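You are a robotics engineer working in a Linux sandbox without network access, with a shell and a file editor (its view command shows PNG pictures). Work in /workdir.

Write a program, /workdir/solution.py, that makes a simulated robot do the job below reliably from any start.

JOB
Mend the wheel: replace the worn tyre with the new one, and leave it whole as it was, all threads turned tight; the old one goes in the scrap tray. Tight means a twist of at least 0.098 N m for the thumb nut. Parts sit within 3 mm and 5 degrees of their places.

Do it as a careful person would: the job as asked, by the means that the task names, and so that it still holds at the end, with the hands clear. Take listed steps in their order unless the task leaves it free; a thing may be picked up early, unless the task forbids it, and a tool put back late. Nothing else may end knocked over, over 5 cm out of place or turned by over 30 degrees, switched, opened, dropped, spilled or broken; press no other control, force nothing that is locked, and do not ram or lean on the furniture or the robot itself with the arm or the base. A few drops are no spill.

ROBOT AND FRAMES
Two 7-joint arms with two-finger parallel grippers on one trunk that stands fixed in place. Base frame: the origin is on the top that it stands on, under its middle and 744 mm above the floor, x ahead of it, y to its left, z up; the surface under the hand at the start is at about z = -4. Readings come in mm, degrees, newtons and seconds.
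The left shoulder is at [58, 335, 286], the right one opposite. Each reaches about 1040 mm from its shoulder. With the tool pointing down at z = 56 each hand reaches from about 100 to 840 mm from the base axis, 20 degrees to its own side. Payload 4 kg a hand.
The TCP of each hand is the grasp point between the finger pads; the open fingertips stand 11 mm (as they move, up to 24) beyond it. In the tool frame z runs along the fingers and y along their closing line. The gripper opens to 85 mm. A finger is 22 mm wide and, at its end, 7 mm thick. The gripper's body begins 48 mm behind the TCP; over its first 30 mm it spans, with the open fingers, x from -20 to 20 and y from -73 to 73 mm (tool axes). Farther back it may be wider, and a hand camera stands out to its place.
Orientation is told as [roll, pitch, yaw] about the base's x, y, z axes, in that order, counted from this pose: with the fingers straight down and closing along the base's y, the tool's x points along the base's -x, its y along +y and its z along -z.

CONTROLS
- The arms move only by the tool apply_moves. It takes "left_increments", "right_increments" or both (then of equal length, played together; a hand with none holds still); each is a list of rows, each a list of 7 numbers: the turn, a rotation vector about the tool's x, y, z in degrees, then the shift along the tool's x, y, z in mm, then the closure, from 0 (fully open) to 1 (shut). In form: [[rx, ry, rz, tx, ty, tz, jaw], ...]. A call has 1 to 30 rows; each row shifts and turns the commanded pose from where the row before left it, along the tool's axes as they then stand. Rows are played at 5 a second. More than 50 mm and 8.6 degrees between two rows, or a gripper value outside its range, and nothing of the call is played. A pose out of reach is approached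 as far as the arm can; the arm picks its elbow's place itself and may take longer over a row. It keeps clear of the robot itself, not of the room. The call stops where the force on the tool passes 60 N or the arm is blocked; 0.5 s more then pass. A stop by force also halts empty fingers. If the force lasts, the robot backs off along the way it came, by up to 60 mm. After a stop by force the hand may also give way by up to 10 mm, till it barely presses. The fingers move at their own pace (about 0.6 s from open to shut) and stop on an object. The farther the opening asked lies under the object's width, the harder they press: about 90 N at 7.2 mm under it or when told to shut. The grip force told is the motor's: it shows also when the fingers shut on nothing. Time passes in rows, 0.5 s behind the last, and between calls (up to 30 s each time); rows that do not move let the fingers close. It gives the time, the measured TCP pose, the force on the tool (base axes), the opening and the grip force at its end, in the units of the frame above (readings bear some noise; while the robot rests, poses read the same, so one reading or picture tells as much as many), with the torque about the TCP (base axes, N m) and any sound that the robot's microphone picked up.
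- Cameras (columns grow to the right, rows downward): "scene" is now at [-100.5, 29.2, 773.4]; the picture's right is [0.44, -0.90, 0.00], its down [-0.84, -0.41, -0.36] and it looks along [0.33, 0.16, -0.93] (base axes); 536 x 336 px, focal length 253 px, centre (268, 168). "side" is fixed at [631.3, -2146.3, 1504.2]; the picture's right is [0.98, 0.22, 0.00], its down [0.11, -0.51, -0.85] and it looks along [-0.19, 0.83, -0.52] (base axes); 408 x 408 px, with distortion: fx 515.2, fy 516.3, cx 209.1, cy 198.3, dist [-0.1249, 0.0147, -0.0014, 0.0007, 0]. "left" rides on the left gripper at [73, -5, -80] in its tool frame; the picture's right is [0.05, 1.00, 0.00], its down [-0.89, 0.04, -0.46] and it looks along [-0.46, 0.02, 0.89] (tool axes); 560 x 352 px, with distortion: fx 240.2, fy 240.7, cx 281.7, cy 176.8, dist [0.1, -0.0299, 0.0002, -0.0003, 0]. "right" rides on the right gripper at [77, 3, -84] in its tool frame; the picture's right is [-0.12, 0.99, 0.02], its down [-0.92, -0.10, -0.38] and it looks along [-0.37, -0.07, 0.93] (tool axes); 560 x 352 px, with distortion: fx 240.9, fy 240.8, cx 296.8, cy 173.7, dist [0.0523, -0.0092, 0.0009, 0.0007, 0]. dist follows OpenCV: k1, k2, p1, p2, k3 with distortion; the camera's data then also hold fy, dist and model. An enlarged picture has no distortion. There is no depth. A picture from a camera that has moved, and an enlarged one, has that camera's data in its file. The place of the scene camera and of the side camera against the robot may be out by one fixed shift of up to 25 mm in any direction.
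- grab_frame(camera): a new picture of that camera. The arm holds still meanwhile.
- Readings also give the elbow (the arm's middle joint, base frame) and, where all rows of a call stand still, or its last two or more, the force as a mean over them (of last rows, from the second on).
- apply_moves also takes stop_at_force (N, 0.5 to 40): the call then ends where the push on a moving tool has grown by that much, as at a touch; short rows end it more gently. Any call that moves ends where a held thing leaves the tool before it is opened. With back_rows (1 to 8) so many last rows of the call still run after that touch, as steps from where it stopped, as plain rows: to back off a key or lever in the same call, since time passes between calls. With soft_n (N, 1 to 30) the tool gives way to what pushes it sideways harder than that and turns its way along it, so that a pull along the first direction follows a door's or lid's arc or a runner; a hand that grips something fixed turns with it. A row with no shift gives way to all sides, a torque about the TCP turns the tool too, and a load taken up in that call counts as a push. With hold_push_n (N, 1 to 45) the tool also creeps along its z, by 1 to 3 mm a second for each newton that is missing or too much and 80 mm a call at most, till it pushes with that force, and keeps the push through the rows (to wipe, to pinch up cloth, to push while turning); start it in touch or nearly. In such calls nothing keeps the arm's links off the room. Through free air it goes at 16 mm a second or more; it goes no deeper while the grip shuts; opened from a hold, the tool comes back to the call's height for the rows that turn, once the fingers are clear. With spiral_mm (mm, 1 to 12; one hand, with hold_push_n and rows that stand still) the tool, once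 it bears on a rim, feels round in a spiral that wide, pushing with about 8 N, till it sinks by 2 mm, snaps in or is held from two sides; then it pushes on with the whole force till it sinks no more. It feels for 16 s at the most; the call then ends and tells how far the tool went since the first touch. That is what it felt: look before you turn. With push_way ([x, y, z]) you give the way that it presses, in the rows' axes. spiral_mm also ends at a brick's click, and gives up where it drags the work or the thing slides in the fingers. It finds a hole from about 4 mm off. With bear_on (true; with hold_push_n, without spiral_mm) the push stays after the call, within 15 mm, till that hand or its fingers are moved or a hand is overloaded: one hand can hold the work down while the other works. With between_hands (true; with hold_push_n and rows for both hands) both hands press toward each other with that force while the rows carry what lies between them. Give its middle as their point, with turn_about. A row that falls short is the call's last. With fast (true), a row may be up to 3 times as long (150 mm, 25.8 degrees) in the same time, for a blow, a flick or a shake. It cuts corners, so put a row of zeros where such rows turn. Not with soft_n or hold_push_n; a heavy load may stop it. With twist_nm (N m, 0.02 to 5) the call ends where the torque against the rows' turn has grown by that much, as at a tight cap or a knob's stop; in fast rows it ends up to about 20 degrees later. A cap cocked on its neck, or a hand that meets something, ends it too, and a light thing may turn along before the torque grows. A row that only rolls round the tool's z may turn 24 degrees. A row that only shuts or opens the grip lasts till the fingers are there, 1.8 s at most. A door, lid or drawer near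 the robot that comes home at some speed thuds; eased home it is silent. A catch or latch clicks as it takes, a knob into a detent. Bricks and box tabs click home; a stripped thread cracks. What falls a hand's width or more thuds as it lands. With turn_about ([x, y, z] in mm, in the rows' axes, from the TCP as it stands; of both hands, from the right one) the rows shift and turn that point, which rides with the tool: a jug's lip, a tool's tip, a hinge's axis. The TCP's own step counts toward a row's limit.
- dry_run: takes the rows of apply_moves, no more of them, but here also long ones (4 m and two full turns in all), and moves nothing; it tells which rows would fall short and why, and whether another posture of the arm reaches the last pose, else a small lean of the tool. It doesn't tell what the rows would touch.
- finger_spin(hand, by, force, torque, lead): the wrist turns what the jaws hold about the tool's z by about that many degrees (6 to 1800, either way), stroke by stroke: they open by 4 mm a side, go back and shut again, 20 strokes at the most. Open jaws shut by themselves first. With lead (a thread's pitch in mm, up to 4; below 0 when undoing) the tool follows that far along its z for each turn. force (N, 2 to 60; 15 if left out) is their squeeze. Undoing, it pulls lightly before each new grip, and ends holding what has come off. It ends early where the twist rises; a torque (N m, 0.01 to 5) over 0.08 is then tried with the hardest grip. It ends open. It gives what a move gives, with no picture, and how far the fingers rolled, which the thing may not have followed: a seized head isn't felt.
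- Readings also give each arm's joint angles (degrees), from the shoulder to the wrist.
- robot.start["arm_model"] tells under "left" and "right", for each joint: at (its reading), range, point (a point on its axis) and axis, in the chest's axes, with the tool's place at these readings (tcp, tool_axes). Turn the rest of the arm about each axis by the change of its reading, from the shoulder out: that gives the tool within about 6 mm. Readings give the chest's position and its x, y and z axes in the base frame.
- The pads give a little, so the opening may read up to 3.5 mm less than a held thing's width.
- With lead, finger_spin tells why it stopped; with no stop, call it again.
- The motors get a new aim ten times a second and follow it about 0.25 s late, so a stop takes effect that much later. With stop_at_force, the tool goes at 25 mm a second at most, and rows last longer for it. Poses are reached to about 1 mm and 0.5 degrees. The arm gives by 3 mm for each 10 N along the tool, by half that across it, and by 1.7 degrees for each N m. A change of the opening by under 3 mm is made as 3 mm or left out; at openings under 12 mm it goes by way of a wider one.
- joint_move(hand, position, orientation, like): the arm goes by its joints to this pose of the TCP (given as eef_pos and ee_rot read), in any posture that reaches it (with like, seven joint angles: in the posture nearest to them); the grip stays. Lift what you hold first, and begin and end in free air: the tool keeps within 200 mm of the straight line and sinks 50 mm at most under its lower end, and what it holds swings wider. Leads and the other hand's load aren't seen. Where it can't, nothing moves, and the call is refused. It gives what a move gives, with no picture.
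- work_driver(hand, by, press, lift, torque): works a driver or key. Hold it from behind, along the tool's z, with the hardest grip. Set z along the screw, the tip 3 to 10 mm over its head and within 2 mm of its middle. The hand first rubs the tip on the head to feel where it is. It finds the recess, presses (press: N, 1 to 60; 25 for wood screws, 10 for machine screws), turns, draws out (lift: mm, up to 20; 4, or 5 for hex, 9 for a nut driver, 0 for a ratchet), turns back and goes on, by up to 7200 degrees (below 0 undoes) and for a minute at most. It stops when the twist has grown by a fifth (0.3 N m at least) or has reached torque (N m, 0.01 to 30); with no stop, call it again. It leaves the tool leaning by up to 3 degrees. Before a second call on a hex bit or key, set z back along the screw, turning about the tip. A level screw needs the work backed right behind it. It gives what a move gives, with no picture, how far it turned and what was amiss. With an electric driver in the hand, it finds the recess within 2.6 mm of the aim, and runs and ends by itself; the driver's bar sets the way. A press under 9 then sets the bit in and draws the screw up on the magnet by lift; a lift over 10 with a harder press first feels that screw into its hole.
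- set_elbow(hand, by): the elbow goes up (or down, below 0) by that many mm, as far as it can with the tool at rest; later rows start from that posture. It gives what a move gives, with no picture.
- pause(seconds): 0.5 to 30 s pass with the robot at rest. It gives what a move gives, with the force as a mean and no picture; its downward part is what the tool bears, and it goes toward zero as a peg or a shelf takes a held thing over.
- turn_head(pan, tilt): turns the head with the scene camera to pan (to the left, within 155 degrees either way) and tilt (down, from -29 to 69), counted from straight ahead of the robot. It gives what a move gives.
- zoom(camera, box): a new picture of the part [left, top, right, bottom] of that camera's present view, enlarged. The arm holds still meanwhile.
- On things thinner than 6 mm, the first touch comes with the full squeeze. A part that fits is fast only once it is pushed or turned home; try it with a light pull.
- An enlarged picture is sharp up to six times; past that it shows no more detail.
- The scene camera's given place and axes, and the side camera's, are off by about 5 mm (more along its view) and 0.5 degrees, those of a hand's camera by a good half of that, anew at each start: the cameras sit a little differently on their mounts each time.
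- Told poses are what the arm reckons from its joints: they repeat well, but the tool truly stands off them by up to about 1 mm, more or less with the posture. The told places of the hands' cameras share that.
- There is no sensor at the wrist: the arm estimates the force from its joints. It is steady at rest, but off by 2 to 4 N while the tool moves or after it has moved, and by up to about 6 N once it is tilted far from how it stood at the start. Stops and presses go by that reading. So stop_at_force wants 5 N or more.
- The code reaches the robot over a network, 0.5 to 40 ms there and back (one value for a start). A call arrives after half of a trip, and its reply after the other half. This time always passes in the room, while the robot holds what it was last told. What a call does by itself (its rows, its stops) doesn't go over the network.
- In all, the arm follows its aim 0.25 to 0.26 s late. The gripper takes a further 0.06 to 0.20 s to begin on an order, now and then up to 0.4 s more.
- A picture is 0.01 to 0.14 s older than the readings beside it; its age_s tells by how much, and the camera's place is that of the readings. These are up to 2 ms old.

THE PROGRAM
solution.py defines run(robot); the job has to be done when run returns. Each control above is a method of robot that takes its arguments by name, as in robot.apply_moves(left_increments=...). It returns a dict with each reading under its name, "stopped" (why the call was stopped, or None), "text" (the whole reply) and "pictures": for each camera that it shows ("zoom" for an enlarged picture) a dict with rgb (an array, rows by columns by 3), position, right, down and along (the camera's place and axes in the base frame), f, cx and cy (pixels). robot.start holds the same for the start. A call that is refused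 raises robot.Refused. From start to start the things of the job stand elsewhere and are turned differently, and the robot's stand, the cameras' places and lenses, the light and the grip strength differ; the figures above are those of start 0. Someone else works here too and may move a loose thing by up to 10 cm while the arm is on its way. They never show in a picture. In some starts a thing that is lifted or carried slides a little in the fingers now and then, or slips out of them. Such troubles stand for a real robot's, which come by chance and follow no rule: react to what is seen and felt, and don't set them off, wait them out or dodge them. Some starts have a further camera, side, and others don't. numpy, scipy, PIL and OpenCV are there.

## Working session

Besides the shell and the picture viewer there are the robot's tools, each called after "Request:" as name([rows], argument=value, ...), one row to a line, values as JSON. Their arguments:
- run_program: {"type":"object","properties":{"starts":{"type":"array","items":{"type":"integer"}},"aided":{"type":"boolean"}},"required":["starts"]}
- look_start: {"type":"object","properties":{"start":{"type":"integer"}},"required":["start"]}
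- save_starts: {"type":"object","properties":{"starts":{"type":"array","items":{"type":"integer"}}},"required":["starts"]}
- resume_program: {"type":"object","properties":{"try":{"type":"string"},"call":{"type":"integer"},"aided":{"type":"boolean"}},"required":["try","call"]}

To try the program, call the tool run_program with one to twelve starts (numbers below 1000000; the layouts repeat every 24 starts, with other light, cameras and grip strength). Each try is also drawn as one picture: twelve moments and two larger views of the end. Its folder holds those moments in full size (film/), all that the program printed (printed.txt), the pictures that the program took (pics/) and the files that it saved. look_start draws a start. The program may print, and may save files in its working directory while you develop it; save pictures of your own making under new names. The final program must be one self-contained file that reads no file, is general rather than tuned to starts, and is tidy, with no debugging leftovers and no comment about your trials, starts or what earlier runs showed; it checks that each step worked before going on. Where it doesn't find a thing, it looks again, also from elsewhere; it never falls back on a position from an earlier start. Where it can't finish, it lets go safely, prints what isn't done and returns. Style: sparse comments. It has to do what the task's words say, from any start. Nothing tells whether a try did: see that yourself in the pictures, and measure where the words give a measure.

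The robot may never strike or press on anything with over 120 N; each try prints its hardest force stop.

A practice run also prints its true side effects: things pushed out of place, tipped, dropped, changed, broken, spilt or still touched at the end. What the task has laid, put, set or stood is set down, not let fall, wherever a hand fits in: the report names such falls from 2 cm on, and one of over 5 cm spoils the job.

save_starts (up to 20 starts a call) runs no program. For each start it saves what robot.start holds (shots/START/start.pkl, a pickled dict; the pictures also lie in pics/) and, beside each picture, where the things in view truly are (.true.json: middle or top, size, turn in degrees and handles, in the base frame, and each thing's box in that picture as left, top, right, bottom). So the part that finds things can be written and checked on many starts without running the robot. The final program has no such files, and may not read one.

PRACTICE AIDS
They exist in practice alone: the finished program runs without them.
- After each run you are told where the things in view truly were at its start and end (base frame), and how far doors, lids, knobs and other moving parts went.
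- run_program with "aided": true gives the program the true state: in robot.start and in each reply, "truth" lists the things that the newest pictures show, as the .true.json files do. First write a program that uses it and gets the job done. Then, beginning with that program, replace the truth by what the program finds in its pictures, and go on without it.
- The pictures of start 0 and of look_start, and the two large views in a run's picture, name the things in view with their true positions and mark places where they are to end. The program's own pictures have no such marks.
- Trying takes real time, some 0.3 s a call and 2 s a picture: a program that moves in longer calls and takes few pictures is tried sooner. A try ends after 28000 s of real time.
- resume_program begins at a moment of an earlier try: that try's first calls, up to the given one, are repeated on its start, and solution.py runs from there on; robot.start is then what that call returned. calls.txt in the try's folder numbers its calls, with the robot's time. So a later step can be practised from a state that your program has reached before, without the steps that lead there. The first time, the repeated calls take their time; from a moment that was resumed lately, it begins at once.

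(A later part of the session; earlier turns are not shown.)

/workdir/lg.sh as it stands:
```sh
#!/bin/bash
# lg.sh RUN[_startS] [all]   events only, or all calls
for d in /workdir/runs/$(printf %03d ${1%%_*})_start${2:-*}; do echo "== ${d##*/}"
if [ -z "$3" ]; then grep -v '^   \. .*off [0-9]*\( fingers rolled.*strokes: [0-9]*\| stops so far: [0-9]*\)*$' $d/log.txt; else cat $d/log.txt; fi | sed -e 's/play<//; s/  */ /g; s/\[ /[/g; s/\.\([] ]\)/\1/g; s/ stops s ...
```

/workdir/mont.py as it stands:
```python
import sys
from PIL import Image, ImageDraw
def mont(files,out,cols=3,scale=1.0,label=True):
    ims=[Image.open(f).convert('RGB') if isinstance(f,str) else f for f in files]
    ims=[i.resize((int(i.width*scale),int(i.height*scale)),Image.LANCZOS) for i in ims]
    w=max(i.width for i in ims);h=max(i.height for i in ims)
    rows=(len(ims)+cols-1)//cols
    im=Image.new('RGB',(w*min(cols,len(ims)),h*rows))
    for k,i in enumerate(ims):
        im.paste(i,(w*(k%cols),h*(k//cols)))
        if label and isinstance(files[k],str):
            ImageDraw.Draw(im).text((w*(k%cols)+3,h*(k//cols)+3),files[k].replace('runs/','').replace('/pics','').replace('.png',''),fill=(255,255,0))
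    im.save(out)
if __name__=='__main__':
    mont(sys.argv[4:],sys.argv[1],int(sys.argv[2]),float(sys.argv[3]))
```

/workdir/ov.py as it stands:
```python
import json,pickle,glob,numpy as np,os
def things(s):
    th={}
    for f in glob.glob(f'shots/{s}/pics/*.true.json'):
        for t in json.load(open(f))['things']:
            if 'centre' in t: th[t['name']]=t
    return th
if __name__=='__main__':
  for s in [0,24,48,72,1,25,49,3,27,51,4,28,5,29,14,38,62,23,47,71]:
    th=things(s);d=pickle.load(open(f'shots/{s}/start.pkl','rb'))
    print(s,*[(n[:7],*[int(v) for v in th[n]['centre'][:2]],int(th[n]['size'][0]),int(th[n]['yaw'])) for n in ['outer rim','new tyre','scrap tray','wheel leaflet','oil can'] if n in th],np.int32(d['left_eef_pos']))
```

Request:
run_program(starts=[0,1,5,9,10,14,15,16,18,19,20,21], aided=true)

```text
start 0: the program ran to its end; ended at 1076 s after 487 calls; force stops 0; side effects: none; picture: runs/024_start0/film.png
truly, at the start (base frame, mm): new tyre middle [65.0, 522.0, 9.0], turned -50.0 degrees; outer rim middle [121.0, 184.0, 57.0], turned -84.0 degrees; reflector ring middle [121.0, 184.0, 62.0], turned -84.0 degrees; thumb nut middle [121.0, 184.0, 93.0], turned 150.0 degrees; axle cap middle [121.0, 184.0, 105.0], turned -84.0 degrees; worn tyre middle [121.0, 184.0, 40.0], turned -84.0 degrees; scrap tray top [220.0, -165.0, 0.0], turned -101.0 degrees; wheel leaflet middle [360.0, 220.0, 125.0], turned -104.0 degrees; scrap tray middle [220.0, -165.0, 8.0], turned -101.0 degrees
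truly, at the end (base frame, mm): inner rim middle [121.0, 184.0, 31.0], turned -84.0 degrees; new tyre middle [121.0, 184.0, 40.0], turned -171.0 degrees; outer rim middle [121.0, 184.0, 57.0], turned -84.0 degrees; reflector ring middle [121.0, 185.0, 62.0], turned -84.0 degrees; flanged bush middle [121.0, 184.0, 71.0], turned -84.0 degrees; axle spacer middle [121.0, 184.0, 82.0], turned -87.0 degrees; thumb nut middle [121.0, 184.0, 92.0], turned 67.0 degrees; axle cap middle [121.0, 184.0, 105.0], turned -84.0 degrees; worn tyre middle [218.0, -167.0, 12.0], turned -84.0 degrees; scrap tray top [220.0, -165.0, 0.0], turned -101.0 degrees; oil can middle [532.0, -323.0, 89.0], turned -86.0 degrees; scrap tray middle [220.0, -165.0, 8.0], turned -101.0 degrees
The wheel is mended and the worn tyre is in the scrap tray.

start 1: the program ran to its end; ended at 1109 s after 513 calls; force stops 0; side effects: none; picture: runs/024_start1/film.png
truly, at the start (base frame, mm): new tyre middle [-164.0, 364.0, 3.0], turned -96.0 degrees; outer rim middle [52.0, 152.0, 54.0], turned 134.0 degrees; reflector ring middle [52.0, 152.0, 59.0], turned 134.0 degrees; thumb nut middle [52.0, 152.0, 91.0], turned 134.0 degrees; axle cap middle [52.0, 152.0, 104.0], turned 134.0 degrees; worn tyre middle [52.0, 152.0, 36.0], turned 134.0 degrees; scrap tray top [345.0, -155.0, -6.0], turned -172.0 degrees; scrap tray middle [345.0, -155.0, 2.0], turned -172.0 degrees
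truly, at the end (base frame, mm): inner rim middle [52.0, 152.0, 27.0], turned 134.0 degrees; new tyre middle [53.0, 152.0, 36.0], turned 122.0 degrees; outer rim middle [52.0, 152.0, 54.0], turned 134.0 degrees; reflector ring middle [52.0, 152.0, 59.0], turned 134.0 degrees; flanged bush middle [52.0, 152.0, 69.0], turned 134.0 degrees; axle spacer middle [52.0, 152.0, 81.0], turned 134.0 degrees; thumb nut middle [52.0, 152.0, 91.0], turned 56.0 degrees; axle cap middle [52.0, 152.0, 104.0], turned 31.0 degrees; worn tyre middle [342.0, -151.0, 7.0], turned 134.0 degrees; scrap tray top [345.0, -155.0, -6.0], turned -172.0 degrees; scrap tray middle [345.0, -155.0, 2.0], turned -172.0 degrees
The wheel is mended and the worn tyre is in the scrap tray.

start 5: the program ran to its end; ended at 256 s after 207 calls; force stops 0; side effects: none; picture: runs/024_start5/film.png
truly, at the start (base frame, mm): new tyre middle [144.0, -106.0, 10.0], turned 180.0 degrees; outer rim middle [273.0, -308.0, 58.0], turned -40.0 degrees; reflector ring middle [273.0, -308.0, 63.0], turned -40.0 degrees; flanged bush middle [273.0, -308.0, 72.0], turned -40.0 degrees; thumb nut middle [273.0, -308.0, 93.0], turned -40.0 degrees; axle cap middle [273.0, -308.0, 106.0], turned -40.0 degrees; worn tyre middle [273.0, -308.0, 41.0], turned -40.0 degrees; scrap tray top [478.0, -555.0, 1.0], turned -44.0 degrees; wheel leaflet middle [473.0, -67.0, 131.0], turned -43.0 degrees; scrap tray middle [478.0, -555.0, 9.0], turned -44.0 degrees
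truly, at the end (base frame, mm): new tyre middle [144.0, -106.0, 10.0], turned 180.0 degrees; outer rim middle [273.0, -308.0, 58.0], turned -40.0 degrees; reflector ring middle [273.0, -308.0, 63.0], turned -40.0 degrees; flanged bush middle [273.0, -308.0, 72.0], turned -40.0 degrees; axle spacer middle [273.0, -308.0, 83.0], turned -40.0 degrees; thumb nut middle [273.0, -308.0, 93.0], turned -40.0 degrees; axle cap middle [273.0, -308.0, 106.0], turned -37.0 degrees; worn tyre middle [273.0, -308.0, 41.0], turned -40.0 degrees; scrap tray top [478.0, -555.0, 1.0], turned -44.0 degrees; wheel leaflet middle [473.0, -67.0, 131.0], turned -43.0 degrees; scrap tray middle [478.0, -555.0, 9.0], turned -44.0 degrees
Stopped: the axle cap does not come off. Not done: pull off the axle cap; undo the thumb nut; take off the spacer; take off the outer rim; put the worn tyre in the scrap tray; fit the new tyre; refit the outer rim; refit the spacer; refit the thumb nut; tighten the thumb nut; refit the axle cap; press the axle cap home.

start 9: the program ran to its end; ended at 988 s after 464 calls; force stops 0; side effects: none; picture: runs/024_start9/film.png
truly, at the start (base frame, mm): new tyre middle [168.0, 28.0, 6.0], turned -125.0 degrees; outer rim middle [87.0, -185.0, 54.0], turned -94.0 degrees; reflector ring middle [87.0, -185.0, 60.0], turned -94.0 degrees; thumb nut middle [87.0, -185.0, 90.0], turned -94.0 degrees; axle cap middle [87.0, -185.0, 103.0], turned -94.0 degrees; worn tyre middle [87.0, -185.0, 38.0], turned -94.0 degrees; scrap tray top [22.0, -562.0, -3.0], turned -119.0 degrees; wheel leaflet middle [407.0, -152.0, 121.0], turned -81.0 degrees; oil can middle [375.0, -771.0, 90.0], turned -136.0 degrees
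truly, at the end (base frame, mm): new tyre middle [87.0, -186.0, 38.0], turned -140.0 degrees; outer rim middle [88.0, -185.0, 54.0], turned -94.0 degrees; reflector ring middle [88.0, -185.0, 60.0], turned -94.0 degrees; flanged bush middle [88.0, -185.0, 69.0], turned -94.0 degrees; axle spacer middle [88.0, -185.0, 80.0], turned -98.0 degrees; thumb nut middle [87.0, -185.0, 90.0], turned -6.0 degrees; axle cap middle [87.0, -185.0, 103.0], turned -98.0 degrees; worn tyre middle [17.0, -566.0, 10.0], turned -152.0 degrees; scrap tray top [22.0, -562.0, -3.0], turned -119.0 degrees; oil can middle [375.0, -771.0, 90.0], turned -136.0 degrees; scrap tray middle [22.0, -562.0, 5.0], turned -119.0 degrees
The wheel is mended and the worn tyre is in the scrap tray.

start 10: the program ran to its end; ended at 1169 s after 543 calls; force stops 0; side effects: none; picture: runs/024_start10/film.png
truly, at the start (base frame, mm): new tyre middle [180.0, 491.0, 6.0], turned 127.0 degrees; outer rim middle [83.0, 145.0, 55.0], turned -91.0 degrees; reflector ring middle [83.0, 145.0, 60.0], turned -91.0 degrees; thumb nut middle [83.0, 145.0, 91.0], turned -91.0 degrees; axle cap middle [83.0, 145.0, 104.0], turned -91.0 degrees; worn tyre middle [83.0, 145.0, 38.0], turned -91.0 degrees; scrap tray top [9.0, -165.0, -3.0], turned -91.0 degrees; wheel leaflet middle [358.0, 72.0, 120.0], turned -96.0 degrees
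truly, at the end (base frame, mm): inner rim middle [83.0, 145.0, 29.0], turned -91.0 degrees; new tyre middle [84.0, 145.0, 38.0], turned -55.0 degrees; outer rim middle [83.0, 145.0, 55.0], turned -46.0 degrees; reflector ring middle [83.0, 145.0, 60.0], turned -45.0 degrees; flanged bush middle [83.0, 145.0, 70.0], turned -46.0 degrees; axle spacer middle [84.0, 145.0, 81.0], turned -89.0 degrees; thumb nut middle [83.0, 145.0, 91.0], turned 154.0 degrees; axle cap middle [83.0, 145.0, 104.0], turned -89.0 degrees; worn tyre middle [9.0, -165.0, 10.0], turned -62.0 degrees; scrap tray top [10.0, -165.0, -3.0], turned -91.0 degrees; oil can middle [484.0, -356.0, 82.0], turned -128.0 degrees
The wheel is mended and the worn tyre is in the scrap tray.

start 14: the program ran to its end; ended at 3333 s after 1161 calls; force stops 0; side effects: none; picture: runs/024_start14/film.png
truly, at the start (base frame, mm): new tyre middle [65.0, 489.0, 5.0], turned -110.0 degrees; outer rim middle [142.0, 95.0, 55.0], turned 89.0 degrees; reflector ring middle [142.0, 95.0, 61.0], turned 89.0 degrees; thumb nut middle [142.0, 95.0, 93.0], turned 89.0 degrees; axle cap middle [142.0, 95.0, 106.0], turned 89.0 degrees; worn tyre middle [142.0, 95.0, 38.0], turned 89.0 degrees; scrap tray top [237.0, -110.0, -4.0], turned 81.0 degrees; scrap tray middle [237.0, -110.0, 4.0], turned 81.0 degrees
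truly, at the end (base frame, mm): new tyre middle [142.0, 95.0, 38.0], turned 174.0 degrees; outer rim middle [142.0, 95.0, 55.0], turned 37.0 degrees; reflector ring middle [142.0, 95.0, 61.0], turned 37.0 degrees; flanged bush middle [142.0, 95.0, 71.0], turned 37.0 degrees; axle spacer middle [142.0, 95.0, 82.0], turned 95.0 degrees; thumb nut middle [220.0, 211.0, -3.0], turned -40.0 degrees; axle cap middle [21.0, 157.0, -1.0], turned -120.0 degrees; worn tyre middle [236.0, -114.0, 9.0], turned 89.0 degrees; scrap tray top [237.0, -110.0, -4.0], turned 81.0 degrees
Stopped: the thumb nut does not come tight. Not done: tighten the thumb nut; refit the axle cap; press the axle cap home.

start 15: the program ran to its end; ended at 947 s after 448 calls; force stops 0; side effects: none; picture: runs/024_start15/film.png
truly, at the start (base frame, mm): new tyre middle [245.0, -182.0, 11.0], turned 2.0 degrees; outer rim middle [199.0, 221.0, 59.0], turned -96.0 degrees; reflector ring middle [199.0, 221.0, 64.0], turned -96.0 degrees; flanged bush middle [199.0, 221.0, 73.0], turned -96.0 degrees; axle spacer middle [199.0, 221.0, 85.0], turned -96.0 degrees; thumb nut middle [199.0, 221.0, 94.0], turned -96.0 degrees; axle cap middle [199.0, 221.0, 107.0], turned -96.0 degrees; worn tyre middle [199.0, 221.0, 43.0], turned -96.0 degrees; scrap tray top [212.0, 572.0, 3.0], turned -122.0 degrees; wheel leaflet middle [450.0, 188.0, 136.0], turned -107.0 degrees; scrap tray middle [212.0, 572.0, 11.0], turned -122.0 degrees
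truly, at the end (base frame, mm): new tyre middle [200.0, 221.0, 43.0], turned 2.0 degrees; outer rim middle [199.0, 221.0, 59.0], turned -96.0 degrees; reflector ring middle [199.0, 221.0, 64.0], turned -96.0 degrees; flanged bush middle [199.0, 221.0, 73.0], turned -96.0 degrees; axle spacer middle [198.0, 221.0, 85.0], turned -95.0 degrees; thumb nut middle [199.0, 221.0, 94.0], turned 156.0 degrees; axle cap middle [199.0, 221.0, 107.0], turned -96.0 degrees; worn tyre middle [205.0, 568.0, 15.0], turned -107.0 degrees; scrap tray top [212.0, 572.0, 3.0], turned -122.0 degrees; oil can middle [498.0, -351.0, 86.0], turned -88.0 degrees; scrap tray middle [212.0, 572.0, 11.0], turned -122.0 degrees
The wheel is mended and the worn tyre is in the scrap tray.

start 16: the program ran to its end; ended at 1106 s after 508 calls; force stops 0; side effects: none; picture: runs/024_start16/film.png
truly, at the start (base frame, mm): new tyre middle [212.0, 512.0, 4.0], turned -152.0 degrees; outer rim middle [195.0, 205.0, 53.0], turned -96.0 degrees; reflector ring middle [195.0, 205.0, 58.0], turned -96.0 degrees; flanged bush middle [195.0, 205.0, 68.0], turned -96.0 degrees; thumb nut middle [195.0, 205.0, 89.0], turned -96.0 degrees; axle cap middle [195.0, 205.0, 102.0], turned -96.0 degrees; worn tyre middle [195.0, 205.0, 36.0], turned -96.0 degrees; scrap tray top [177.0, -16.0, -5.0], turned -107.0 degrees; wheel leaflet middle [472.0, 142.0, 122.0], turned -89.0 degrees; scrap tray middle [177.0, -16.0, 4.0], turned -107.0 degrees
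truly, at the end (base frame, mm): inner rim middle [195.0, 205.0, 27.0], turned -98.0 degrees; new tyre middle [194.0, 205.0, 36.0], turned -165.0 degrees; outer rim middle [195.0, 205.0, 53.0], turned -97.0 degrees; reflector ring middle [195.0, 205.0, 58.0], turned -101.0 degrees; flanged bush middle [195.0, 205.0, 68.0], turned -97.0 degrees; axle spacer middle [194.0, 205.0, 79.0], turned -92.0 degrees; thumb nut middle [195.0, 205.0, 89.0], turned 8.0 degrees; axle cap middle [195.0, 205.0, 102.0], turned -96.0 degrees; worn tyre middle [176.0, -9.0, 8.0], turned -89.0 degrees; scrap tray top [177.0, -16.0, -5.0], turned -107.0 degrees; oil can middle [554.0, -376.0, 78.0], turned -68.0 degrees
The wheel is mended and the worn tyre is in the scrap tray.

start 18: the program ran to its end; ended at 1024 s after 464 calls; force stops 0; side effects: none; picture: runs/024_start18/film.png
truly, at the start (base frame, mm): new tyre middle [147.0, 502.0, 10.0], turned -75.0 degrees; outer rim middle [154.0, 189.0, 59.0], turned -85.0 degrees; reflector ring middle [154.0, 189.0, 64.0], turned -85.0 degrees; flanged bush middle [154.0, 189.0, 73.0], turned -85.0 degrees; thumb nut middle [154.0, 189.0, 95.0], turned -85.0 degrees; axle cap middle [154.0, 189.0, 108.0], turned -85.0 degrees; worn tyre middle [154.0, 189.0, 42.0], turned -85.0 degrees; scrap tray top [263.0, -192.0, 1.0], turned -73.0 degrees; wheel leaflet middle [476.0, 243.0, 128.0], turned -75.0 degrees; scrap tray middle [263.0, -192.0, 9.0], turned -73.0 degrees
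truly, at the end (base frame, mm): inner rim middle [153.0, 189.0, 33.0], turned -84.0 degrees; new tyre middle [153.0, 190.0, 42.0], turned -141.0 degrees; outer rim middle [154.0, 189.0, 59.0], turned -82.0 degrees; reflector ring middle [154.0, 189.0, 64.0], turned -83.0 degrees; flanged bush middle [154.0, 189.0, 73.0], turned -82.0 degrees; axle spacer middle [154.0, 189.0, 85.0], turned -113.0 degrees; thumb nut middle [154.0, 189.0, 95.0], turned -152.0 degrees; axle cap middle [154.0, 189.0, 108.0], turned -85.0 degrees; worn tyre middle [260.0, -190.0, 13.0], turned -63.0 degrees; scrap tray top [263.0, -192.0, 1.0], turned -73.0 degrees; oil can middle [578.0, -256.0, 85.0], turned -82.0 degrees; scrap tray middle [263.0, -192.0, 9.0], turned -73.0 degrees
The wheel is mended and the worn tyre is in the scrap tray.

start 19: the program ran to its end; ended at 1108 s after 503 calls; force stops 0; side effects: none; picture: runs/024_start19/film.png
truly, at the start (base frame, mm): new tyre middle [190.0, 508.0, 6.0], turned 86.0 degrees; outer rim middle [144.0, 159.0, 56.0], turned -87.0 degrees; reflector ring middle [144.0, 159.0, 61.0], turned -87.0 degrees; thumb nut middle [144.0, 159.0, 93.0], turned -87.0 degrees; axle cap middle [144.0, 159.0, 106.0], turned -87.0 degrees; worn tyre middle [144.0, 159.0, 39.0], turned -87.0 degrees; scrap tray top [268.0, -119.0, -3.0], turned -40.0 degrees; wheel leaflet middle [466.0, 300.0, 121.0], turned -92.0 degrees; scrap tray middle [268.0, -119.0, 6.0], turned -40.0 degrees
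truly, at the end (base frame, mm): inner rim middle [144.0, 159.0, 30.0], turned -87.0 degrees; new tyre middle [144.0, 158.0, 39.0], turned 26.0 degrees; outer rim middle [144.0, 159.0, 56.0], turned -88.0 degrees; reflector ring middle [144.0, 158.0, 61.0], turned -88.0 degrees; flanged bush middle [144.0, 159.0, 71.0], turned -88.0 degrees; axle spacer middle [144.0, 158.0, 83.0], turned -89.0 degrees; thumb nut middle [144.0, 159.0, 93.0], turned -41.0 degrees; axle cap middle [144.0, 159.0, 106.0], turned -87.0 degrees; worn tyre middle [266.0, -120.0, 10.0], turned -80.0 degrees; scrap tray top [268.0, -119.0, -3.0], turned -40.0 degrees; oil can middle [492.0, -300.0, 82.0], turned -125.0 degrees
The wheel is mended and the worn tyre is in the scrap tray.

start 20: the program ran to its end; ended at 882 s after 526 calls; force stops 0; side effects: none; picture: runs/024_start20/film.png
truly, at the start (base frame, mm): new tyre middle [157.0, -474.0, 4.0], turned -177.0 degrees; outer rim middle [177.0, -202.0, 53.0], turned -90.0 degrees; reflector ring middle [177.0, -202.0, 58.0], turned -90.0 degrees; flanged bush middle [177.0, -202.0, 68.0], turned -90.0 degrees; thumb nut middle [177.0, -202.0, 89.0], turned -90.0 degrees; axle cap middle [177.0, -202.0, 102.0], turned -90.0 degrees; worn tyre middle [177.0, -202.0, 36.0], turned -90.0 degrees; scrap tray top [194.0, 104.0, -4.0], turned -62.0 degrees; wheel leaflet middle [518.0, -163.0, 134.0], turned -84.0 degrees; oil can middle [530.0, -691.0, 79.0], turned -91.0 degrees
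truly, at the end (base frame, mm): inner rim middle [194.0, 104.0, 3.0], turned -156.0 degrees; new tyre middle [179.0, -195.0, 12.0], turned 179.0 degrees; outer rim middle [310.0, -88.0, 6.0], turned -89.0 degrees; reflector ring middle [310.0, -88.0, 12.0], turned -89.0 degrees; flanged bush middle [310.0, -88.0, 21.0], turned -89.0 degrees; axle spacer middle [310.0, -267.0, -4.0], turned -88.0 degrees; thumb nut middle [114.0, -87.0, -3.0], turned 56.0 degrees; axle cap middle [221.0, -322.0, -1.0], turned -150.0 degrees; worn tyre middle [194.0, 104.0, 12.0], turned -156.0 degrees; scrap tray top [194.0, 104.0, -4.0], turned -62.0 degrees; oil can middle [530.0, -691.0, 79.0], turned -91.0 degrees
Stopped: the fingers met something beside the new tyre. Not done: fit the new tyre; refit the outer rim; refit the spacer; refit the thumb nut; tighten the thumb nut; refit the axle cap; press the axle cap home.

start 21: the program ran to its end; ended at 1501 s after 637 calls; force stops 0; side effects: none; picture: runs/024_start21/film.png
truly, at the start (base frame, mm): new tyre middle [216.0, -14.0, 8.0], turned -138.0 degrees; outer rim middle [147.0, -189.0, 58.0], turned -95.0 degrees; reflector ring middle [147.0, -189.0, 63.0], turned -95.0 degrees; thumb nut middle [147.0, -189.0, 96.0], turned 70.0 degrees; axle cap middle [147.0, -189.0, 108.0], turned -95.0 degrees; worn tyre middle [147.0, -189.0, 41.0], turned -95.0 degrees; wheel leaflet middle [494.0, -272.0, 129.0], turned -92.0 degrees; oil can middle [443.0, -710.0, 93.0], turned -123.0 degrees; scrap tray middle [192.0, -557.0, 7.0], turned -151.0 degrees
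truly, at the end (base frame, mm): new tyre middle [148.0, -188.0, 41.0], turned -139.0 degrees; outer rim middle [147.0, -189.0, 58.0], turned -94.0 degrees; reflector ring middle [147.0, -189.0, 63.0], turned -94.0 degrees; flanged bush middle [147.0, -189.0, 73.0], turned -94.0 degrees; thumb nut middle [147.0, -189.0, 95.0], turned 34.0 degrees; axle cap middle [147.0, -189.0, 108.0], turned -96.0 degrees; worn tyre middle [189.0, -561.0, 12.0], turned -101.0 degrees; scrap tray top [192.0, -557.0, -1.0], turned -151.0 degrees; oil can middle [443.0, -710.0, 93.0], turned -123.0 degrees; scrap tray middle [192.0, -557.0, 7.0], turned -151.0 degrees
The wheel is mended and the worn tyre is in the scrap tray.
```

```bash
cd /workdir && W=190 ./lg.sh 24 5 all | sed -n '/STEP pull/,$p' | head -42
```

```text
STEP pull off the axle cap call 41 real 74
hold axle cap left 0.0 [0 0 26.7] True
  42 l 76.3 jaws<pick [274.2 -307.7 152.5] 140 F [-0.2 0.3 1.3] op 36.9 0.3
route left [274 -308 153 140 0] [273 -308 153 140 0] [273 -308 147 140 0]
  43 l 77.1 move [273.7 -308.3 146.6] 140 F [-1.8 -1.8 0.4] op 36.9 0.0
examine axle cap [-0.5 0.5 0 ] 0.8 ERR[-0.1 0.2 0.3] tilt 0.0/0
  45 l 77.9 move<pick [272.6 -307.8 147.2] 140 F [-1.3 -1.7 0.6] op 36.9 0.1
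  46 l 79.4 move<probe [273 -307.7 124.7] 140 F [-1.3 0.2 0.9] op 36.9 0.2
  47 l 80.1 move<settle [273 -307.7 125.9] 140 F [-1.1 -0.2 0.6] op 36.9 0.1
  48 l 81.0 jaws<clasp [272.7 -308.1 126.2] 140 F [-2.5 -1.5 1.2] op 18.6 32.1
  49 l 82.5 jaws<clasp [272.7 -308.1 126.2] 140 F [-1.8 -0.1 0.8] op 18.6 52.3
  50 l 83.7 jaws<clasp [272.7 -308.1 126.2] 140 F [-1.4 0 0.9] op 18.6 87.7
  51 l 86.6 move<draw_off [272.8 -308.3 126.1] 140 F [2.1 -12.1 -15.4] op 18.6 87.2
  52 l 87.3 move<let_go [272.7 -308.1 126.1] 140 F [-0.8 0 0.5] op 18.6 87.7
  53 l 88.2 jaws<release [272.7 -308.2 126.3] 140 F [-1.2 0 1 ] op 29.3 0.1
  54 l 89.3 move<let_go [273 -307.8 152.2] 140 F [-1 0.7 -0.1] op 29.3 0.0
TROUBLE the axle cap does not come off
hold axle cap left 0.0 [0 0 26.7] True
  55 l 90.2 jaws<pick [273 -307.8 152 ] 140 F [-1.3 0.5 -0.1] op 37.2 0.0
route left [273 -308 152 140 0] [273 -308 152 140 0] [273 -308 147 140 0]
  56 l 91.0 move [273 -307.6 146.8] 140 F [-0.6 -1.2 1.2] op 37.2 0.1
examine axle cap [-0.2 -0.1 0 ] 0.84 ERR[-0.3 0.1 0.3] tilt 0.0/0
  58 l 91.8 move<pick [273.1 -307.8 147.3] 140 F [-0.5 -1.1 1.3] op 37.2 0.3
  59 l 93.3 move<probe [272.4 -307.9 125.7] 140 F [1.2 0.1 1.2] op 37.2 0.1
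  60 l 94.0 move<settle [272.6 -307.9 125.9] 140 F [0.9 0.1 1.3] op 37.2 0.1
  61 l 95.1 jaws<clasp [272.5 -308 126 ] 140 F [-0.6 0.2 0.7] op 18.6 29.9
  62 l 96.5 jaws<clasp [272.5 -308 125.9] 140 F [-0.3 0.4 0.9] op 18.6 52.6
  63 l 97.7 jaws<clasp [272.5 -308 125.9] 140 F [0 0.5 0.9] op 18.6 87.9
  64 l 100.6 move<draw_off [272.6 -308.2 126 ] 140 F [3.6 -12 -15.6] op 18.6 88.1
  65 l 102.1 move<let_go [272.5 -308 125.9] 140 F [-0.8 0.8 0.1] op 18.6 87.7
  66 l 103.8 jaws<release [272.4 -308.3 126.4] 140 F [-1.3 -0.6 2.2] op 29.3 0.0
  67 l 105.0 move<let_go [273.3 -308.6 151.8] 140 F [-1.2 0 2.2] op 29.3 0.0
TROUBLE the axle cap does not come off
hold axle cap left -12.0 [1 0 28.8] True
  68 l 106.0 jaws<pick [272.4 -307.7 151.9] 140 F [-0.6 0 1.3] op 37.2 0.0
route left [273 -308 152 140 0] [276 -304 152 222 0] [276 -304 149 222 -12]
  69 l 108.7 move [277 -304 152] -138 F [-0.5 0 1.2] op 37.2 0.1
  70 l 109.8 move [275.8 -304.7 150.3] -137 F [-1.6 -0.5 1.6] op 37.2 0.0
examine axle cap [0.3 -0.6 0 ] 0.82 ERR[-0 -0.5 0.3] tilt 0.0/0
  72 l 110.6 move<pick [276.7 -305.2 148.8] -137 F [-1.2 0.5 1.2] op 37.2 0.1
  73 l 112.1 move<probe [276.5 -304.9 127.2] -137 F [-1.5 0.5 1.5] op 37.2 0.1
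  74 l 112.8 move<settle [276.5 -304.7 127.3] -138 F [-1.5 -0.9 1.8] op 37.2 0.2
```

```bash
cd /workdir && W=190 ./lg.sh 24 14 | grep -i "nut height\|cap touch\|adjust\|torque\|TROUBLE\|mount \|STEP" | head -50
```

```text
STEP find the wheel, the new tyre and the tray call 0 real 0
adjust [2 -1.4 0 -0.1 0.4 0 141.8 96.3 23 ] 998 0.28
cap touch 1.31
STEP pull off the axle cap call 49 real 83
STEP undo the thumb nut call 78 real 126
nut height 65.15 0.76 ERR[-0.2 1.3 1.7] tilt 0.0/0
STEP take off the spacer call 147 real 379
STEP take off the outer rim call 172 real 414
STEP put the worn tyre in the scrap tray call 196 real 482
STEP fit the new tyre call 225 real 528
TROUBLE the tyre slipped out of the fingers
mount new tyre [1 0.7 -2.4]
STEP refit the outer rim call 283 real 622
mount outer rim [1.6 -0.5 -0.2]
STEP refit the spacer call 324 real 718
  345 r 632.6 thread_on<mount [142.8 94.2 102.6] -63 F [-1.4 -0.3 1.6] op 23.5 33.7 the right tool went since the first touch: [1.5, -5.5, -24.8] @5: it sank and bears again, or is held from
mount spacer [1.9 -4.4 -0.4]
STEP refit the thumb nut call 350 real 775
  372 r 664.2 thread_on<mount [142.8 93.9 117.3] -63 F [-1.5 1.1 4.2] op 30.8 30.9 the right tool went since the first touch: [0.5, -2.6, -11.8] @5: it sank and bears again, or is held from 
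mount thumb nut [1.1 -3 -2.2]
STEP tighten the thumb nut call 377 real 813
nut height 72.22 0.82 ERR[-0.2 1.3 2.8] tilt 0.0/0
  428 r 897.1 call<spin_nut<tighten_nut [142 96.1 115.1] -143 F [-0.5 0.9 2.1] op 46.0 0.0 fingers rolled: 63.0 strokes: 3 stopped: the twist at the wrist rose to the torque asked for
nut height 65.32 0.76 ERR[-0.2 1.3 1.9] tilt 0.0/0
nut height 65.42 0.73 ERR[-0.2 1.3 2 ] tilt 0.0/0
TROUBLE the thumb nut does not come off
nut height 71.23 0.76 ERR[-0.2 1.3 1.8] tilt 0.0/0
  545 r 1244.8 thread_on<mount [141.3 93.8 117.4] -108 F [-0.3 0.9 1.2] op 30.8 34.2 the right tool went since the first touch: [-0.6, -3.5, -12.7] @5: it sank and bears again, or is held fr
mount thumb nut [-0.8 -3.2 -1.6]
nut height 71.48 0.82 ERR[-0.2 1.3 2 ] tilt 0.0/0
  603 r 1481.3 call<spin_nut<tighten_nut [141.5 95.9 113.6] -143 F [-0.4 2.2 1.2] op 46.0 0.2 fingers rolled: 63.0 strokes: 3 stopped: the twist at the wrist rose to the torque asked for
nut height 65.24 0.78 ERR[-0.2 1.3 1.8] tilt 0.0/0
nut height 65.15 0.78 ERR[-0.2 1.3 1.7] tilt 0.0/0
  699 r 1755.7 thread_on<mount [141.1 94 117.3] -108 F [0.1 0.8 3.7] op 30.8 34.0 the right tool went since the first touch: [-0.4, -3.0, -12.6] @5: it sank and bears again, or is held from 
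mount thumb nut [-0.9 -3.2 -1.6]
nut height 71.6 0.79 ERR[-0.2 1.3 2.1] tilt 0.0/0
  758 r 1991.5 call<spin_nut<tighten_nut [141.3 95.7 114.1] -144 F [-0.7 1.4 3.4] op 46.0 0.0 fingers rolled: 63.0 strokes: 3 stopped: the twist at the wrist rose to the torque asked for
nut height 65.21 0.77 ERR[-0.2 1.3 1.8] tilt 0.0/0
nut height 65.02 0.78 ERR[-0.2 1.3 1.6] tilt 0.0/0
  852 r 2265.0 thread_on<mount [140.9 93.2 117.7] -108 F [1.5 1 3.3] op 30.8 33.7 the right tool went since the first touch: [-0.8, -3.5, -12.7] @5: it sank and bears again, or is held from 
mount thumb nut [-1.1 -3.1 -1.4]
nut height 72.05 0.8 ERR[-0.2 1.3 2.6] tilt 0.0/0
  910 r 2500.9 call<spin_nut<tighten_nut [142 96 114.5] -144 F [-0.9 1.1 3.2] op 46.0 0.2 fingers rolled: 63.0 strokes: 3 stopped: the twist at the wrist rose to the torque asked for
nut height 65.23 0.78 ERR[-0.2 1.3 1.8] tilt 0.0/0
nut height 65.22 0.77 ERR[-0.2 1.3 1.8] tilt 0.0/0
TROUBLE the thumb nut does not come off
nut height 71.23 0.76 ERR[-0.2 1.3 1.8] tilt 0.0/0
  1029 r 2845.6 thread_on<mount [141.3 94.1 117.5] -108 F [-0.6 2.4 1.7] op 30.8 33.5 the right tool went since the first touch: [-1.0, -3.4, -12.7] @5: it sank and bears again, or is held f
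mount thumb nut [-0.8 -3.2 -1.5]
nut height 71.77 0.82 ERR[-0.2 1.3 2.3] tilt 0.0/0
```

```bash
cd /workdir && W=190 ./lg.sh 24 20 all | sed -n '/STEP put the worn/,/TROUBLE/p' | head -80
```

```text
STEP put the worn tyre in the scrap tray call 223 real 557
hold worn tyre left 0.0 [0 60.1 35.8] True
  224 l 520.7 jaws<pick [310.5 -87.4 73.3] 160 F [-0.1 0.7 -0.1] op 38.5 0.0
route left [310 -88 136 160 0] [198 -145 136 160 0] [198 -145 136 160 0]
  225 l 521.7 move [309.8 -86.9 136.1] 160 F [1.1 -2.1 0.6] op 38.1 0.2
  226 l 523.0 move [197.1 -145.8 135.6] 160 F [1.2 0.1 1.2] op 38.5 0.1
examine worn tyre [0.4 -0.6 0 ] 0.77 ERR[0.8 -0.6 -0.3] tilt 0.0/0
  228 l 523.8 move<pick [198.1 -146.2 135.6] 160 F [-1.5 0 1.4] op 38.5 0.0
  229 l 527.7 move<probe [198.4 -146.1 59.5] 160 F [0.7 0.7 3.4] op 38.5 0.1
  230 l 528.4 move<settle [198.3 -146.1 59.4] 160 F [0.7 0.3 3.2] op 38.5 0.1
  231 l 529.5 jaws<clasp [198 -146 58.5] 160 F [-1 1.1 0.1] op 25.2 13.2
  232 l 530.2 jaws<clasp [198 -146 58.5] 160 F [-0.9 1 0.1] op 24.8 26.5
  233 l 531.5 jaws<clasp [198 -146 58.5] 160 F [-0.9 1 -0.2] op 24.8 33.7
  234 l 535.6 move<probe [197.9 -146.2 145 ] 160 F [-1.3 -0.6 0 ] op 24.8 33.7
route left [232 -80 173 162 0] [248 149 111 138 0]
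  235 l 538.1 move [232 -79.6 173 ] 162 F [-1.2 -0.7 -0.7] op 24.8 33.0
  236 l 540.4 move [247.7 148.8 111.5] 138 F [0.4 0.3 -1.2] op 24.8 33.7
spot scrap tray none
tray edges [-12.3 -0.5 0.3] 0.74
grasp worn tyre [-0.3 0.6 -0 ] 0.73 [-0.4 0.6 -0 ] 0.73 ERR[-0.6 -1.4 -0.8] tilt 0.0/1
route left [248 149 111 138 0] [256 106 111 93 0] [256 106 72 93 0]
  239 l 542.6 move [256.1 106.2 111 ] 93 F [1.5 -0.1 1.1] op 24.8 33.4
  240 l 543.5 move [255.9 106.5 71.6] 93 F [-0.3 0.8 -2.1] op 24.8 33.3
grasp worn tyre [0.2 -0.1 0 ] 0.74 [0.8 -1.1 0 ] 0.75 ERR[-0.3 -0.8 -0.5] tilt 0.0/1
  242 l 544.5 move<set_down [252.8 106.3 71.2] 93 F [1.1 -1.1 -1.1] op 24.8 32.7
  243 l 546.6 move<probe [252.7 106.8 34.3] 93 F [0.1 1.1 -1.7] op 24.8 33.3
  244 l 547.9 move<probe [253.5 106.3 34 ] 93 F [-0.3 -0.6 0.8] op 24.8 32.8 @4: TOUCH
set down worn tyre [1 0.1 4 ] True
  245 l 548.6 move<let_go [253.2 106.5 33.8] 93 F [-0.6 -0.1 0.5] op 24.8 33.6
  246 l 549.5 jaws<release [253.3 106.4 33.9] 93 F [-0.2 -0.3 2.1] op 35.3 0.0
  247 l 550.5 move<shed [252.9 106.2 50.4] 93 F [0.4 1 0.9] op 35.3 0.1
examine worn tyre [-2.1 1.9 0 ] 0.85 ERR[-3 1.3 -4.8] tilt 0.1/0
  249 l 551.5 move<let_go [252.1 105.9 64.1] 93 F [0.8 0.8 -0.5] op 35.3 0.0
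  250 l 552.6 move<rise [252.3 106 109.6] 93 F [0.6 -1 -0.5] op 35.3 0.1
examine worn tyre [-1.1 0.9 0 ] 0.87 ERR[-2 0.4 -4.8] tilt 0.3/0
STEP fit the new tyre call 251 real 624
route left [253 106 141 93 0] [203 -348 141 258 0] [203 -348 141 258 0]
  252 l 553.6 move [252.5 105.8 141.4] 93 F [0.1 -0.7 0.3] op 35.3 0.0
  253 l 556.3 move [227.6 -121 140.4] 175 F [-2.2 2.8 0.9] op 35.3 0.0
  254 l 559.0 move [203.1 -348 139.5] -102 F [-1.4 0.8 0.7] op 35.3 0.0
spot new tyre [157.4 -475.8 -9 ] 0.87 ERR[0.4 -1.8 -0.7] tilt 0.0/0
hold new tyre left -22.0 [6 -60.1 38.8] True
  256 l 560.4 jaws<pick [202.8 -348.3 139.5] -102 F [-1.4 -0.2 -0.4] op 38.5 0.1
route left [203 -348 141 -102 -22] [218 -472 141 -95 -22] [218 -472 52 -95 -22]
  257 l 561.7 move [203.1 -347.8 139.5] -103 F [-0.3 -0.7 -1.3] op 38.5 0.2
  258 l 563.9 move [217.4 -471.8 140.1] -95 F [1.8 0 1.4] op 38.5 0.1
  259 l 565.8 move [218.3 -472 51.2] -95 F [-1.6 -0.4 1.6] op 38.5 0.1
examine new tyre [-0.1 1.5 0 ] 0.86 ERR[0.3 -0.3 -0.7] tilt 0.0/0
  261 l 566.6 move<pick [217.6 -470.6 51.2] -95 F [-1.7 0.6 0.9] op 38.5 0.0
  262 l 568.1 move<probe [217.7 -470.6 28.8] -95 F [-0.3 0.4 1.3] op 38.5 0.0
  263 l 568.9 move<settle [217.8 -470.6 29.3] -95 F [-0.8 1.1 2.4] op 38.5 0.0
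  264 l 569.8 jaws<clasp [217.7 -470.1 29.2] -95 F [-0.6 -1.5 1.2] op 25.5 16.7
  265 l 570.5 jaws<clasp [217.8 -470 29.2] -95 F [-2.9 1.6 2.3] op 25.5 26.3
  266 l 571.7 jaws<clasp [217.7 -469.9 29.2] -95 F [0.9 -0.1 0.3] op 25.5 33.6
  267 l 573.2 move<probe [218.1 -470.3 54.7] -95 F [1.4 0.8 -0.5] op 25.5 32.4
route left [316 -276 154 -90 -22] [238 -198 154 -95 -22]
  268 l 577.0 move [315 -275.5 153.8] -90 F [1 0 0.4] op 25.2 32.8
  269 l 578.5 move [237.9 -197.5 154.1] -95 F [-0.7 0.9 1.2] op 25.2 33.2
grasp new tyre [0.8 0.9 -0.3] 0.82 [0.8 0.9 -0.3] 0.84 ERR[0.4 -1.2 -0.7] tilt 0.7/1
  271 l 579.4 move<thread_on [237.2 -198.6 154 ] -95 F [-0.7 0.5 0.4] op 25.2 33.4
  272 l 581.1 move<settle [237.2 -198.2 77 ] -95 F [0.5 -0.6 0.3] op 25.2 32.7
  273 l 583.5 move<probe [237.2 -197.9 65 ] -95 F [-0.7 -0.2 0.6] op 25.2 33.2
  274 l 584.6 move<probe [237.5 -198.3 57.8] -95 F [-0.5 -2.4 0.7] op 25.2 32.9
mount new tyre [0.4 0 -3.5]
  275 l 585.3 move<let_go [237.4 -198.4 58.3] -95 F [-0.6 -2.6 0.8] op 25.2 32.9
  276 l 587.0 jaws<release [236.4 -197.8 58.2] -95 F [0.6 -0.4 1.9] op 35.7 0.0
  277 l 587.9 move<shed [237 -197.9 74 ] -95 F [0 0.7 -0.7] op 35.7 0.2
examine new tyre [-6.3 -1.2 0 ] 0.14 ERR[-10.1 -2.3 23.7] tilt 1.2/0
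  279 l 590.9 move<probe [236 -197.7 51.9] -95 F [-2.2 -1 2.3] op 35.7 0.0
  280 l 591.6 move<shed [236.5 -198.1 52.1] -96 F [-0.8 -1.3 2.4] op 35.7 0.1
  281 l 592.4 move<shed [236.5 -198 52 ] -95 F [-1.2 -0.7 1.4] op 35.7 0.0
  282 l 593.5 move<shed [237.3 -197.8 73.7] -95 F [0.7 -0.3 -1.1] op 35.7 0.1
examine new tyre [-7.9 -2.9 0 ] 0.14 ERR[-11.3 -3.8 23.7] tilt 0.6/0
  284 l 596.3 move<probe [237.1 -198.3 50.9] -95 F [-0.3 -0.9 3.2] op 35.7 0.1
  285 l 597.2 move<shed [236.6 -198.5 52.3] -92 F [0.4 -0.7 0.7] op 35.7 0.1
  286 l 598.2 move<shed [237.4 -198.3 51.4] -95 F [-2.7 1 0.5] op 35.7 0.0
  287 l 599.3 move<shed [237 -198.3 74.4] -95 F [-1.4 1.1 0.6] op 35.7 0.0
examine new tyre [-7 -2.6 0 ] 0.14 ERR[-10.6 -3.6 23.7] tilt 0.6/0
  289 l 602.3 move<probe [237.1 -198.1 51.4] -95 F [-1.3 1.1 2.7] op 35.7 0.0
  290 l 603.2 move<shed [237.4 -198.3 51.6] -98 F [0 1.5 2.1] op 35.7 0.1
```

```bash
cd /workdir && grep "draw_off" runs/024_start5/log.txt | grep -v let_go | sed 's/  */ /g' | cut -c1-200; echo; for d in runs/018_* runs/024_*; do echo -n "${d#runs/} "; grep -B1 "move<draw_off" $d/log.txt | head -2 | sed 's/  */ /g; s/play<[a-z_<]*//; s/ q .*off [0-9]*//' | tr '\n' ' '; echo; done
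```

```text
 . 51 l 86.6 play<move<draw_off [ 272.8 -308.3 126.1] 140 F [ 2.1 -12.1 -15.4] op 18.6 87.2 q [ 74 60 9 40 -8 80 -29] off 12
 . 64 l 100.6 play<move<draw_off [ 272.6 -308.2 126. ] 140 F [ 3.6 -12. -15.6] op 18.6 88.1 q [ 74 60 9 40 -8 80 -28] off 11
 . 78 l 119.6 play<move<draw_off [ 277.1 -305.3 128.4] -137 F [ 2.8 -13.7 -16.3] op 18.2 87.6 q [ 72 56 18 51 -27 73 -98] off 34
 . 91 l 133.7 play<move<draw_off [ 276.7 -305.3 127.5] -137 F [ 2.5 -12.5 -16. ] op 18.2 87.6 q [ 72 56 17 51 -27 73 -98] off 33
 . 107 l 150.3 play<move<draw_off [ 280. -302.5 129.2] -137 F [ 2.3 -10.8 -15.8] op 18.2 87.3 q [ 66 55 12 57 -33 69 -90] off 22
 . 120 l 163.1 play<move<draw_off [ 279.4 -302.6 128. ] -137 F [ 1.1 -13.4 -16.8] op 18.2 57.8 q [ 67 54 13 57 -34 68 -90] off 26
 . 134 l 177.4 play<move<draw_off [ 279.9 -302.3 129.2] -138 F [ 3.6 -12.1 -16.4] op 18.2 88.0 q [ 66 54 12 57 -34 68 -89] off 24
 . 147 l 190.7 play<move<draw_off [ 279.9 -302.5 128.7] -137 F [ 2.7 -12.4 -18.9] op 18.2 58.3 q [ 66 54 12 57 -33 68 -90] off 23
 . 161 l 205.4 play<move<draw_off [ 276.5 -305.6 127.8] -138 F [ 1.5 -12.5 -15.2] op 18.2 87.6 q [ 72 56 16 51 -26 73 -98] off 31
 . 174 l 219.6 play<move<draw_off [ 276.7 -305.4 127.4] -138 F [ 2.3 -12.7 -16.4] op 18.2 88.4 q [ 72 56 18 51 -27 73 -98] off 34
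 . 189 l 234.2 play<move<draw_off [ 279.7 -302.6 128.3] -137 F [ 2.1 -12.3 -15.6] op 18.2 88.2 q [ 66 54 12 57 -33 68 -90] off 23
 . 203 l 248.7 play<move<draw_off [ 272.9 -308.9 125.5] -138 F [ 0.8 -10.2 -15.2] op 18.2 57.9 q [ 78 61 22 40 -19 82 -106] off 35

018_start0  . 59 r 94.6  [121.1 184.5 123.7] -180 F [-0.7 0.4 0.5] op 18.5 75.9  . 60 r 98.3  [121. 183.9 145.9] -180 F [-1. 0.5 -0.3] op 18.5 76.1 heard: pop 
018_start1  . 60 r 101.5  [ 52.2 152.1 123.8] 170 F [-0.1 -3.4 0.6] op 19.2 55.2  . 61 r 104.6  [ 51.4 152.9 148.4] 170 F [-1.1 -0.2 0.6] op 19.2 55.0 heard: pop 
018_start10  . 66 r 108.9  [ 83.9 144.6 123.1] 170 F [-0.8 1.2 -0.1] op 18.9 72.1  . 67 r 111.8  [ 83.6 144.3 147.3] 170 F [-0.7 1. -1.2] op 18.9 72.0 heard: pop 
018_start11  . 54 l 92.5  [ 177. -158.2 127.2] -160 F [-0.2 1.2 3.7] op 18.7 42.8  . 55 l 95.6  [ 177.5 -159.1 151.7] -160 F [-1.6 0.5 3.3] op 18.7 43.3 heard: pop 
018_start12  . 58 l 94.5  [ 161. -167.1 129.8] -170 F [-0.6 -0.1 -0.3] op 19.2 44.6  . 59 l 97.6  [ 160.6 -166.9 154.4] -170 F [0.6 1.1 0.3] op 19.2 44.8 heard: pop 
018_start3  . 57 r 93.1  [117.8 191.4 128.2] 152 F [ 0.2 -1.1 1.7] op 18.2 58.8  . 58 r 96.0  [117.7 191.1 151.5] 152 F [ 0. -1.1 -0.7] op 18.2 59.1 heard: pop 
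018_start4  . 62 l 97.6  [ 104.1 -127.1 123.1] -175 F [-0.9 0.5 1.8] op 18.4 52.2  . 63 l 100.5  [ 104.1 -127.1 146.4] -175 F [-1. 0.9 0.1] op 18.4 52.2 heard: pop 
018_start5 
018_start6  . 67 l 106.9  [164.7 -88.2 118.9] -113 F [-1.8 -0.9 -1.2] op 18.5 46.7  . 68 l 109.8  [165. -88.4 143.2] -113 F [-0.8 -0.1 -0.4] op 18.5 45.9 heard: pop 
018_start7  . 60 l 97.0  [171.1 -2.4 122.9] -155 F [ 0.8 0. -0.5] op 18.4 93.3  . 61 l 99.9  [171.4 -2.6 147.2] -155 F [-0.4 -0.2 -1.6] op 18.4 93.9 heard: pop 
018_start8  . 60 r 95.6  [134.5 173.5 122.5] 170 F [ 0.3 -0.3 -0.5] op 18.0 83.5  . 61 r 99.2  [135.1 173.1 145.6] 170 F [-0.6 -0.8 0.8] op 18.0 83.8 heard: pop 
018_start9  . 64 l 99.2  [ 87.5 -185.2 122.1] -140 F [-0.9 2.4 -0.1] op 18.9 25.3  . 65 l 102.2  [ 87.5 -185.4 145.2] -140 F [-1.2 -0.7 -0.4] op 18.9 25.8 heard: pop 
024_start0  . 55 r 90.6  [120.9 184.1 124.7] 180 F [-0.6 -3.1 0.5] op 18.5 89.8  . 56 r 93.5  [120.9 184.7 147.9] 180 F [-1.5 -0.6 -1.6] op 18.5 89.4 heard: pop 
024_start1  . 59 r 98.5  [ 50.9 152.3 123.4] 169 F [ 0.2 -1.6 1.9] op 19.2 69.3  . 60 r 101.6  [ 50.8 152.8 148.3] 169 F [-1. -1.2 -0.4] op 19.2 69.5 heard: pop 
024_start10  . 59 r 98.7  [ 83.5 144.6 123.5] 170 F [-0.6 3.3 0.2] op 18.9 69.1  . 60 r 101.8  [ 83.4 143.7 148.2] 170 F [ 0.1 2.2 -0.7] op 18.9 69.0 heard: pop 
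024_start14  . 62 r 97.7  [141. 96.2 125. ] 170 F [ 1.2 -3.1 3.1] op 19.1 34.5  . 63 r 100.8  [140.7 96.6 150.1] 170 F [-0.2 1.9 2. ] op 19.1 35.2 heard: pop 
024_start15  . 54 r 88.9  [200.5 220.3 126.2] 155 F [ 0.8 -1.9 0.3] op 18.4 79.9  . 55 r 91.8  [200.2 220.8 150.7] 155 F [ 0.6 1.5 -0.3] op 18.4 79.1 heard: pop 
024_start16  . 59 r 96.2  [194.7 205. 121.8] 155 F [-0.3 -0.3 1.1] op 18.9 29.5  . 60 r 99.3  [194.3 204.9 145.4] 155 F [ 0.8 0.2 -0.9] op 18.9 30.6 heard: pop 
024_start18  . 55 r 87.9  [153.8 188.8 127.3] 165 F [ 0.7 -0.4 0. ] op 18.9 91.7  . 56 r 91.0  [154.2 188.9 153.5] 165 F [-0.9 -1.4 -1. ] op 18.9 91.7 heard: pop 
024_start19  . 61 r 98.2  [143.6 159.3 125.3] 170 F [-0.3 0.4 -0.3] op 18.8 35.7  . 62 r 101.3  [143.4 158.9 149.6] 170 F [-0.8 0.5 -0.2] op 18.8 36.0 heard: pop 
024_start20  . 60 l 96.0  [ 177.1 -201.7 121.6] 175 F [ 1.2 3.1 -0.4] op 18.9 26.7  . 61 l 99.1  [ 177.3 -202.7 145. ] 175 F [ 0.1 0. -1. ] op 18.9 26.3 heard: pop 
024_start21  . 59 l 90.1  [ 146.4 -189.3 127.9] 180 F [ 0.9 -1.4 1.6] op 19.2 57.7  . 60 l 93.2  [ 146.4 -189.9 152.6] 180 F [-0.6 -1.2 -0.5] op 19.2 57.8 heard: pop 
024_start5  . 50 l 83.7  [ 272.7 -308.1 126.2] 140 F [-1.4 0. 0.9] op 18.6 87.7  . 51 l 86.6  [ 272.8 -308.3 126.1] 140 F [ 2.1 -12.1 -15.4] op 18.6 87.2 
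024_start9  . 59 l 98.7  [ 87.3 -185.4 121.7] -132 F [-1.1 -0.6 -0.5] op 18.5 33.2  . 60 l 101.6  [ 87.2 -184.9 144.5] -132 F [-0.6 0.1 -1.4] op 18.5 32.0 heard: pop 
```

```bash
cd /workdir && ls runs/024_start20/pics | awk -F_ '$1>=215 && $1<=275' | grep png | tr '\n' ' '; python3 - <<'EOF'
from devlib import *
fs=[f for f in sorted(glob.glob('runs/024_start20/pics/*.png')) if 222<=int(os.path.basename(f).split('_')[0])<=272]
mont([Image.open(f) for f in fs],'m.png',3,.85)
EOF
```

```text
224_scene.png 226_scene.png 229_zoom.png 240_zoom.png 250_scene.png 254_zoom.png 265_zoom.png 
```

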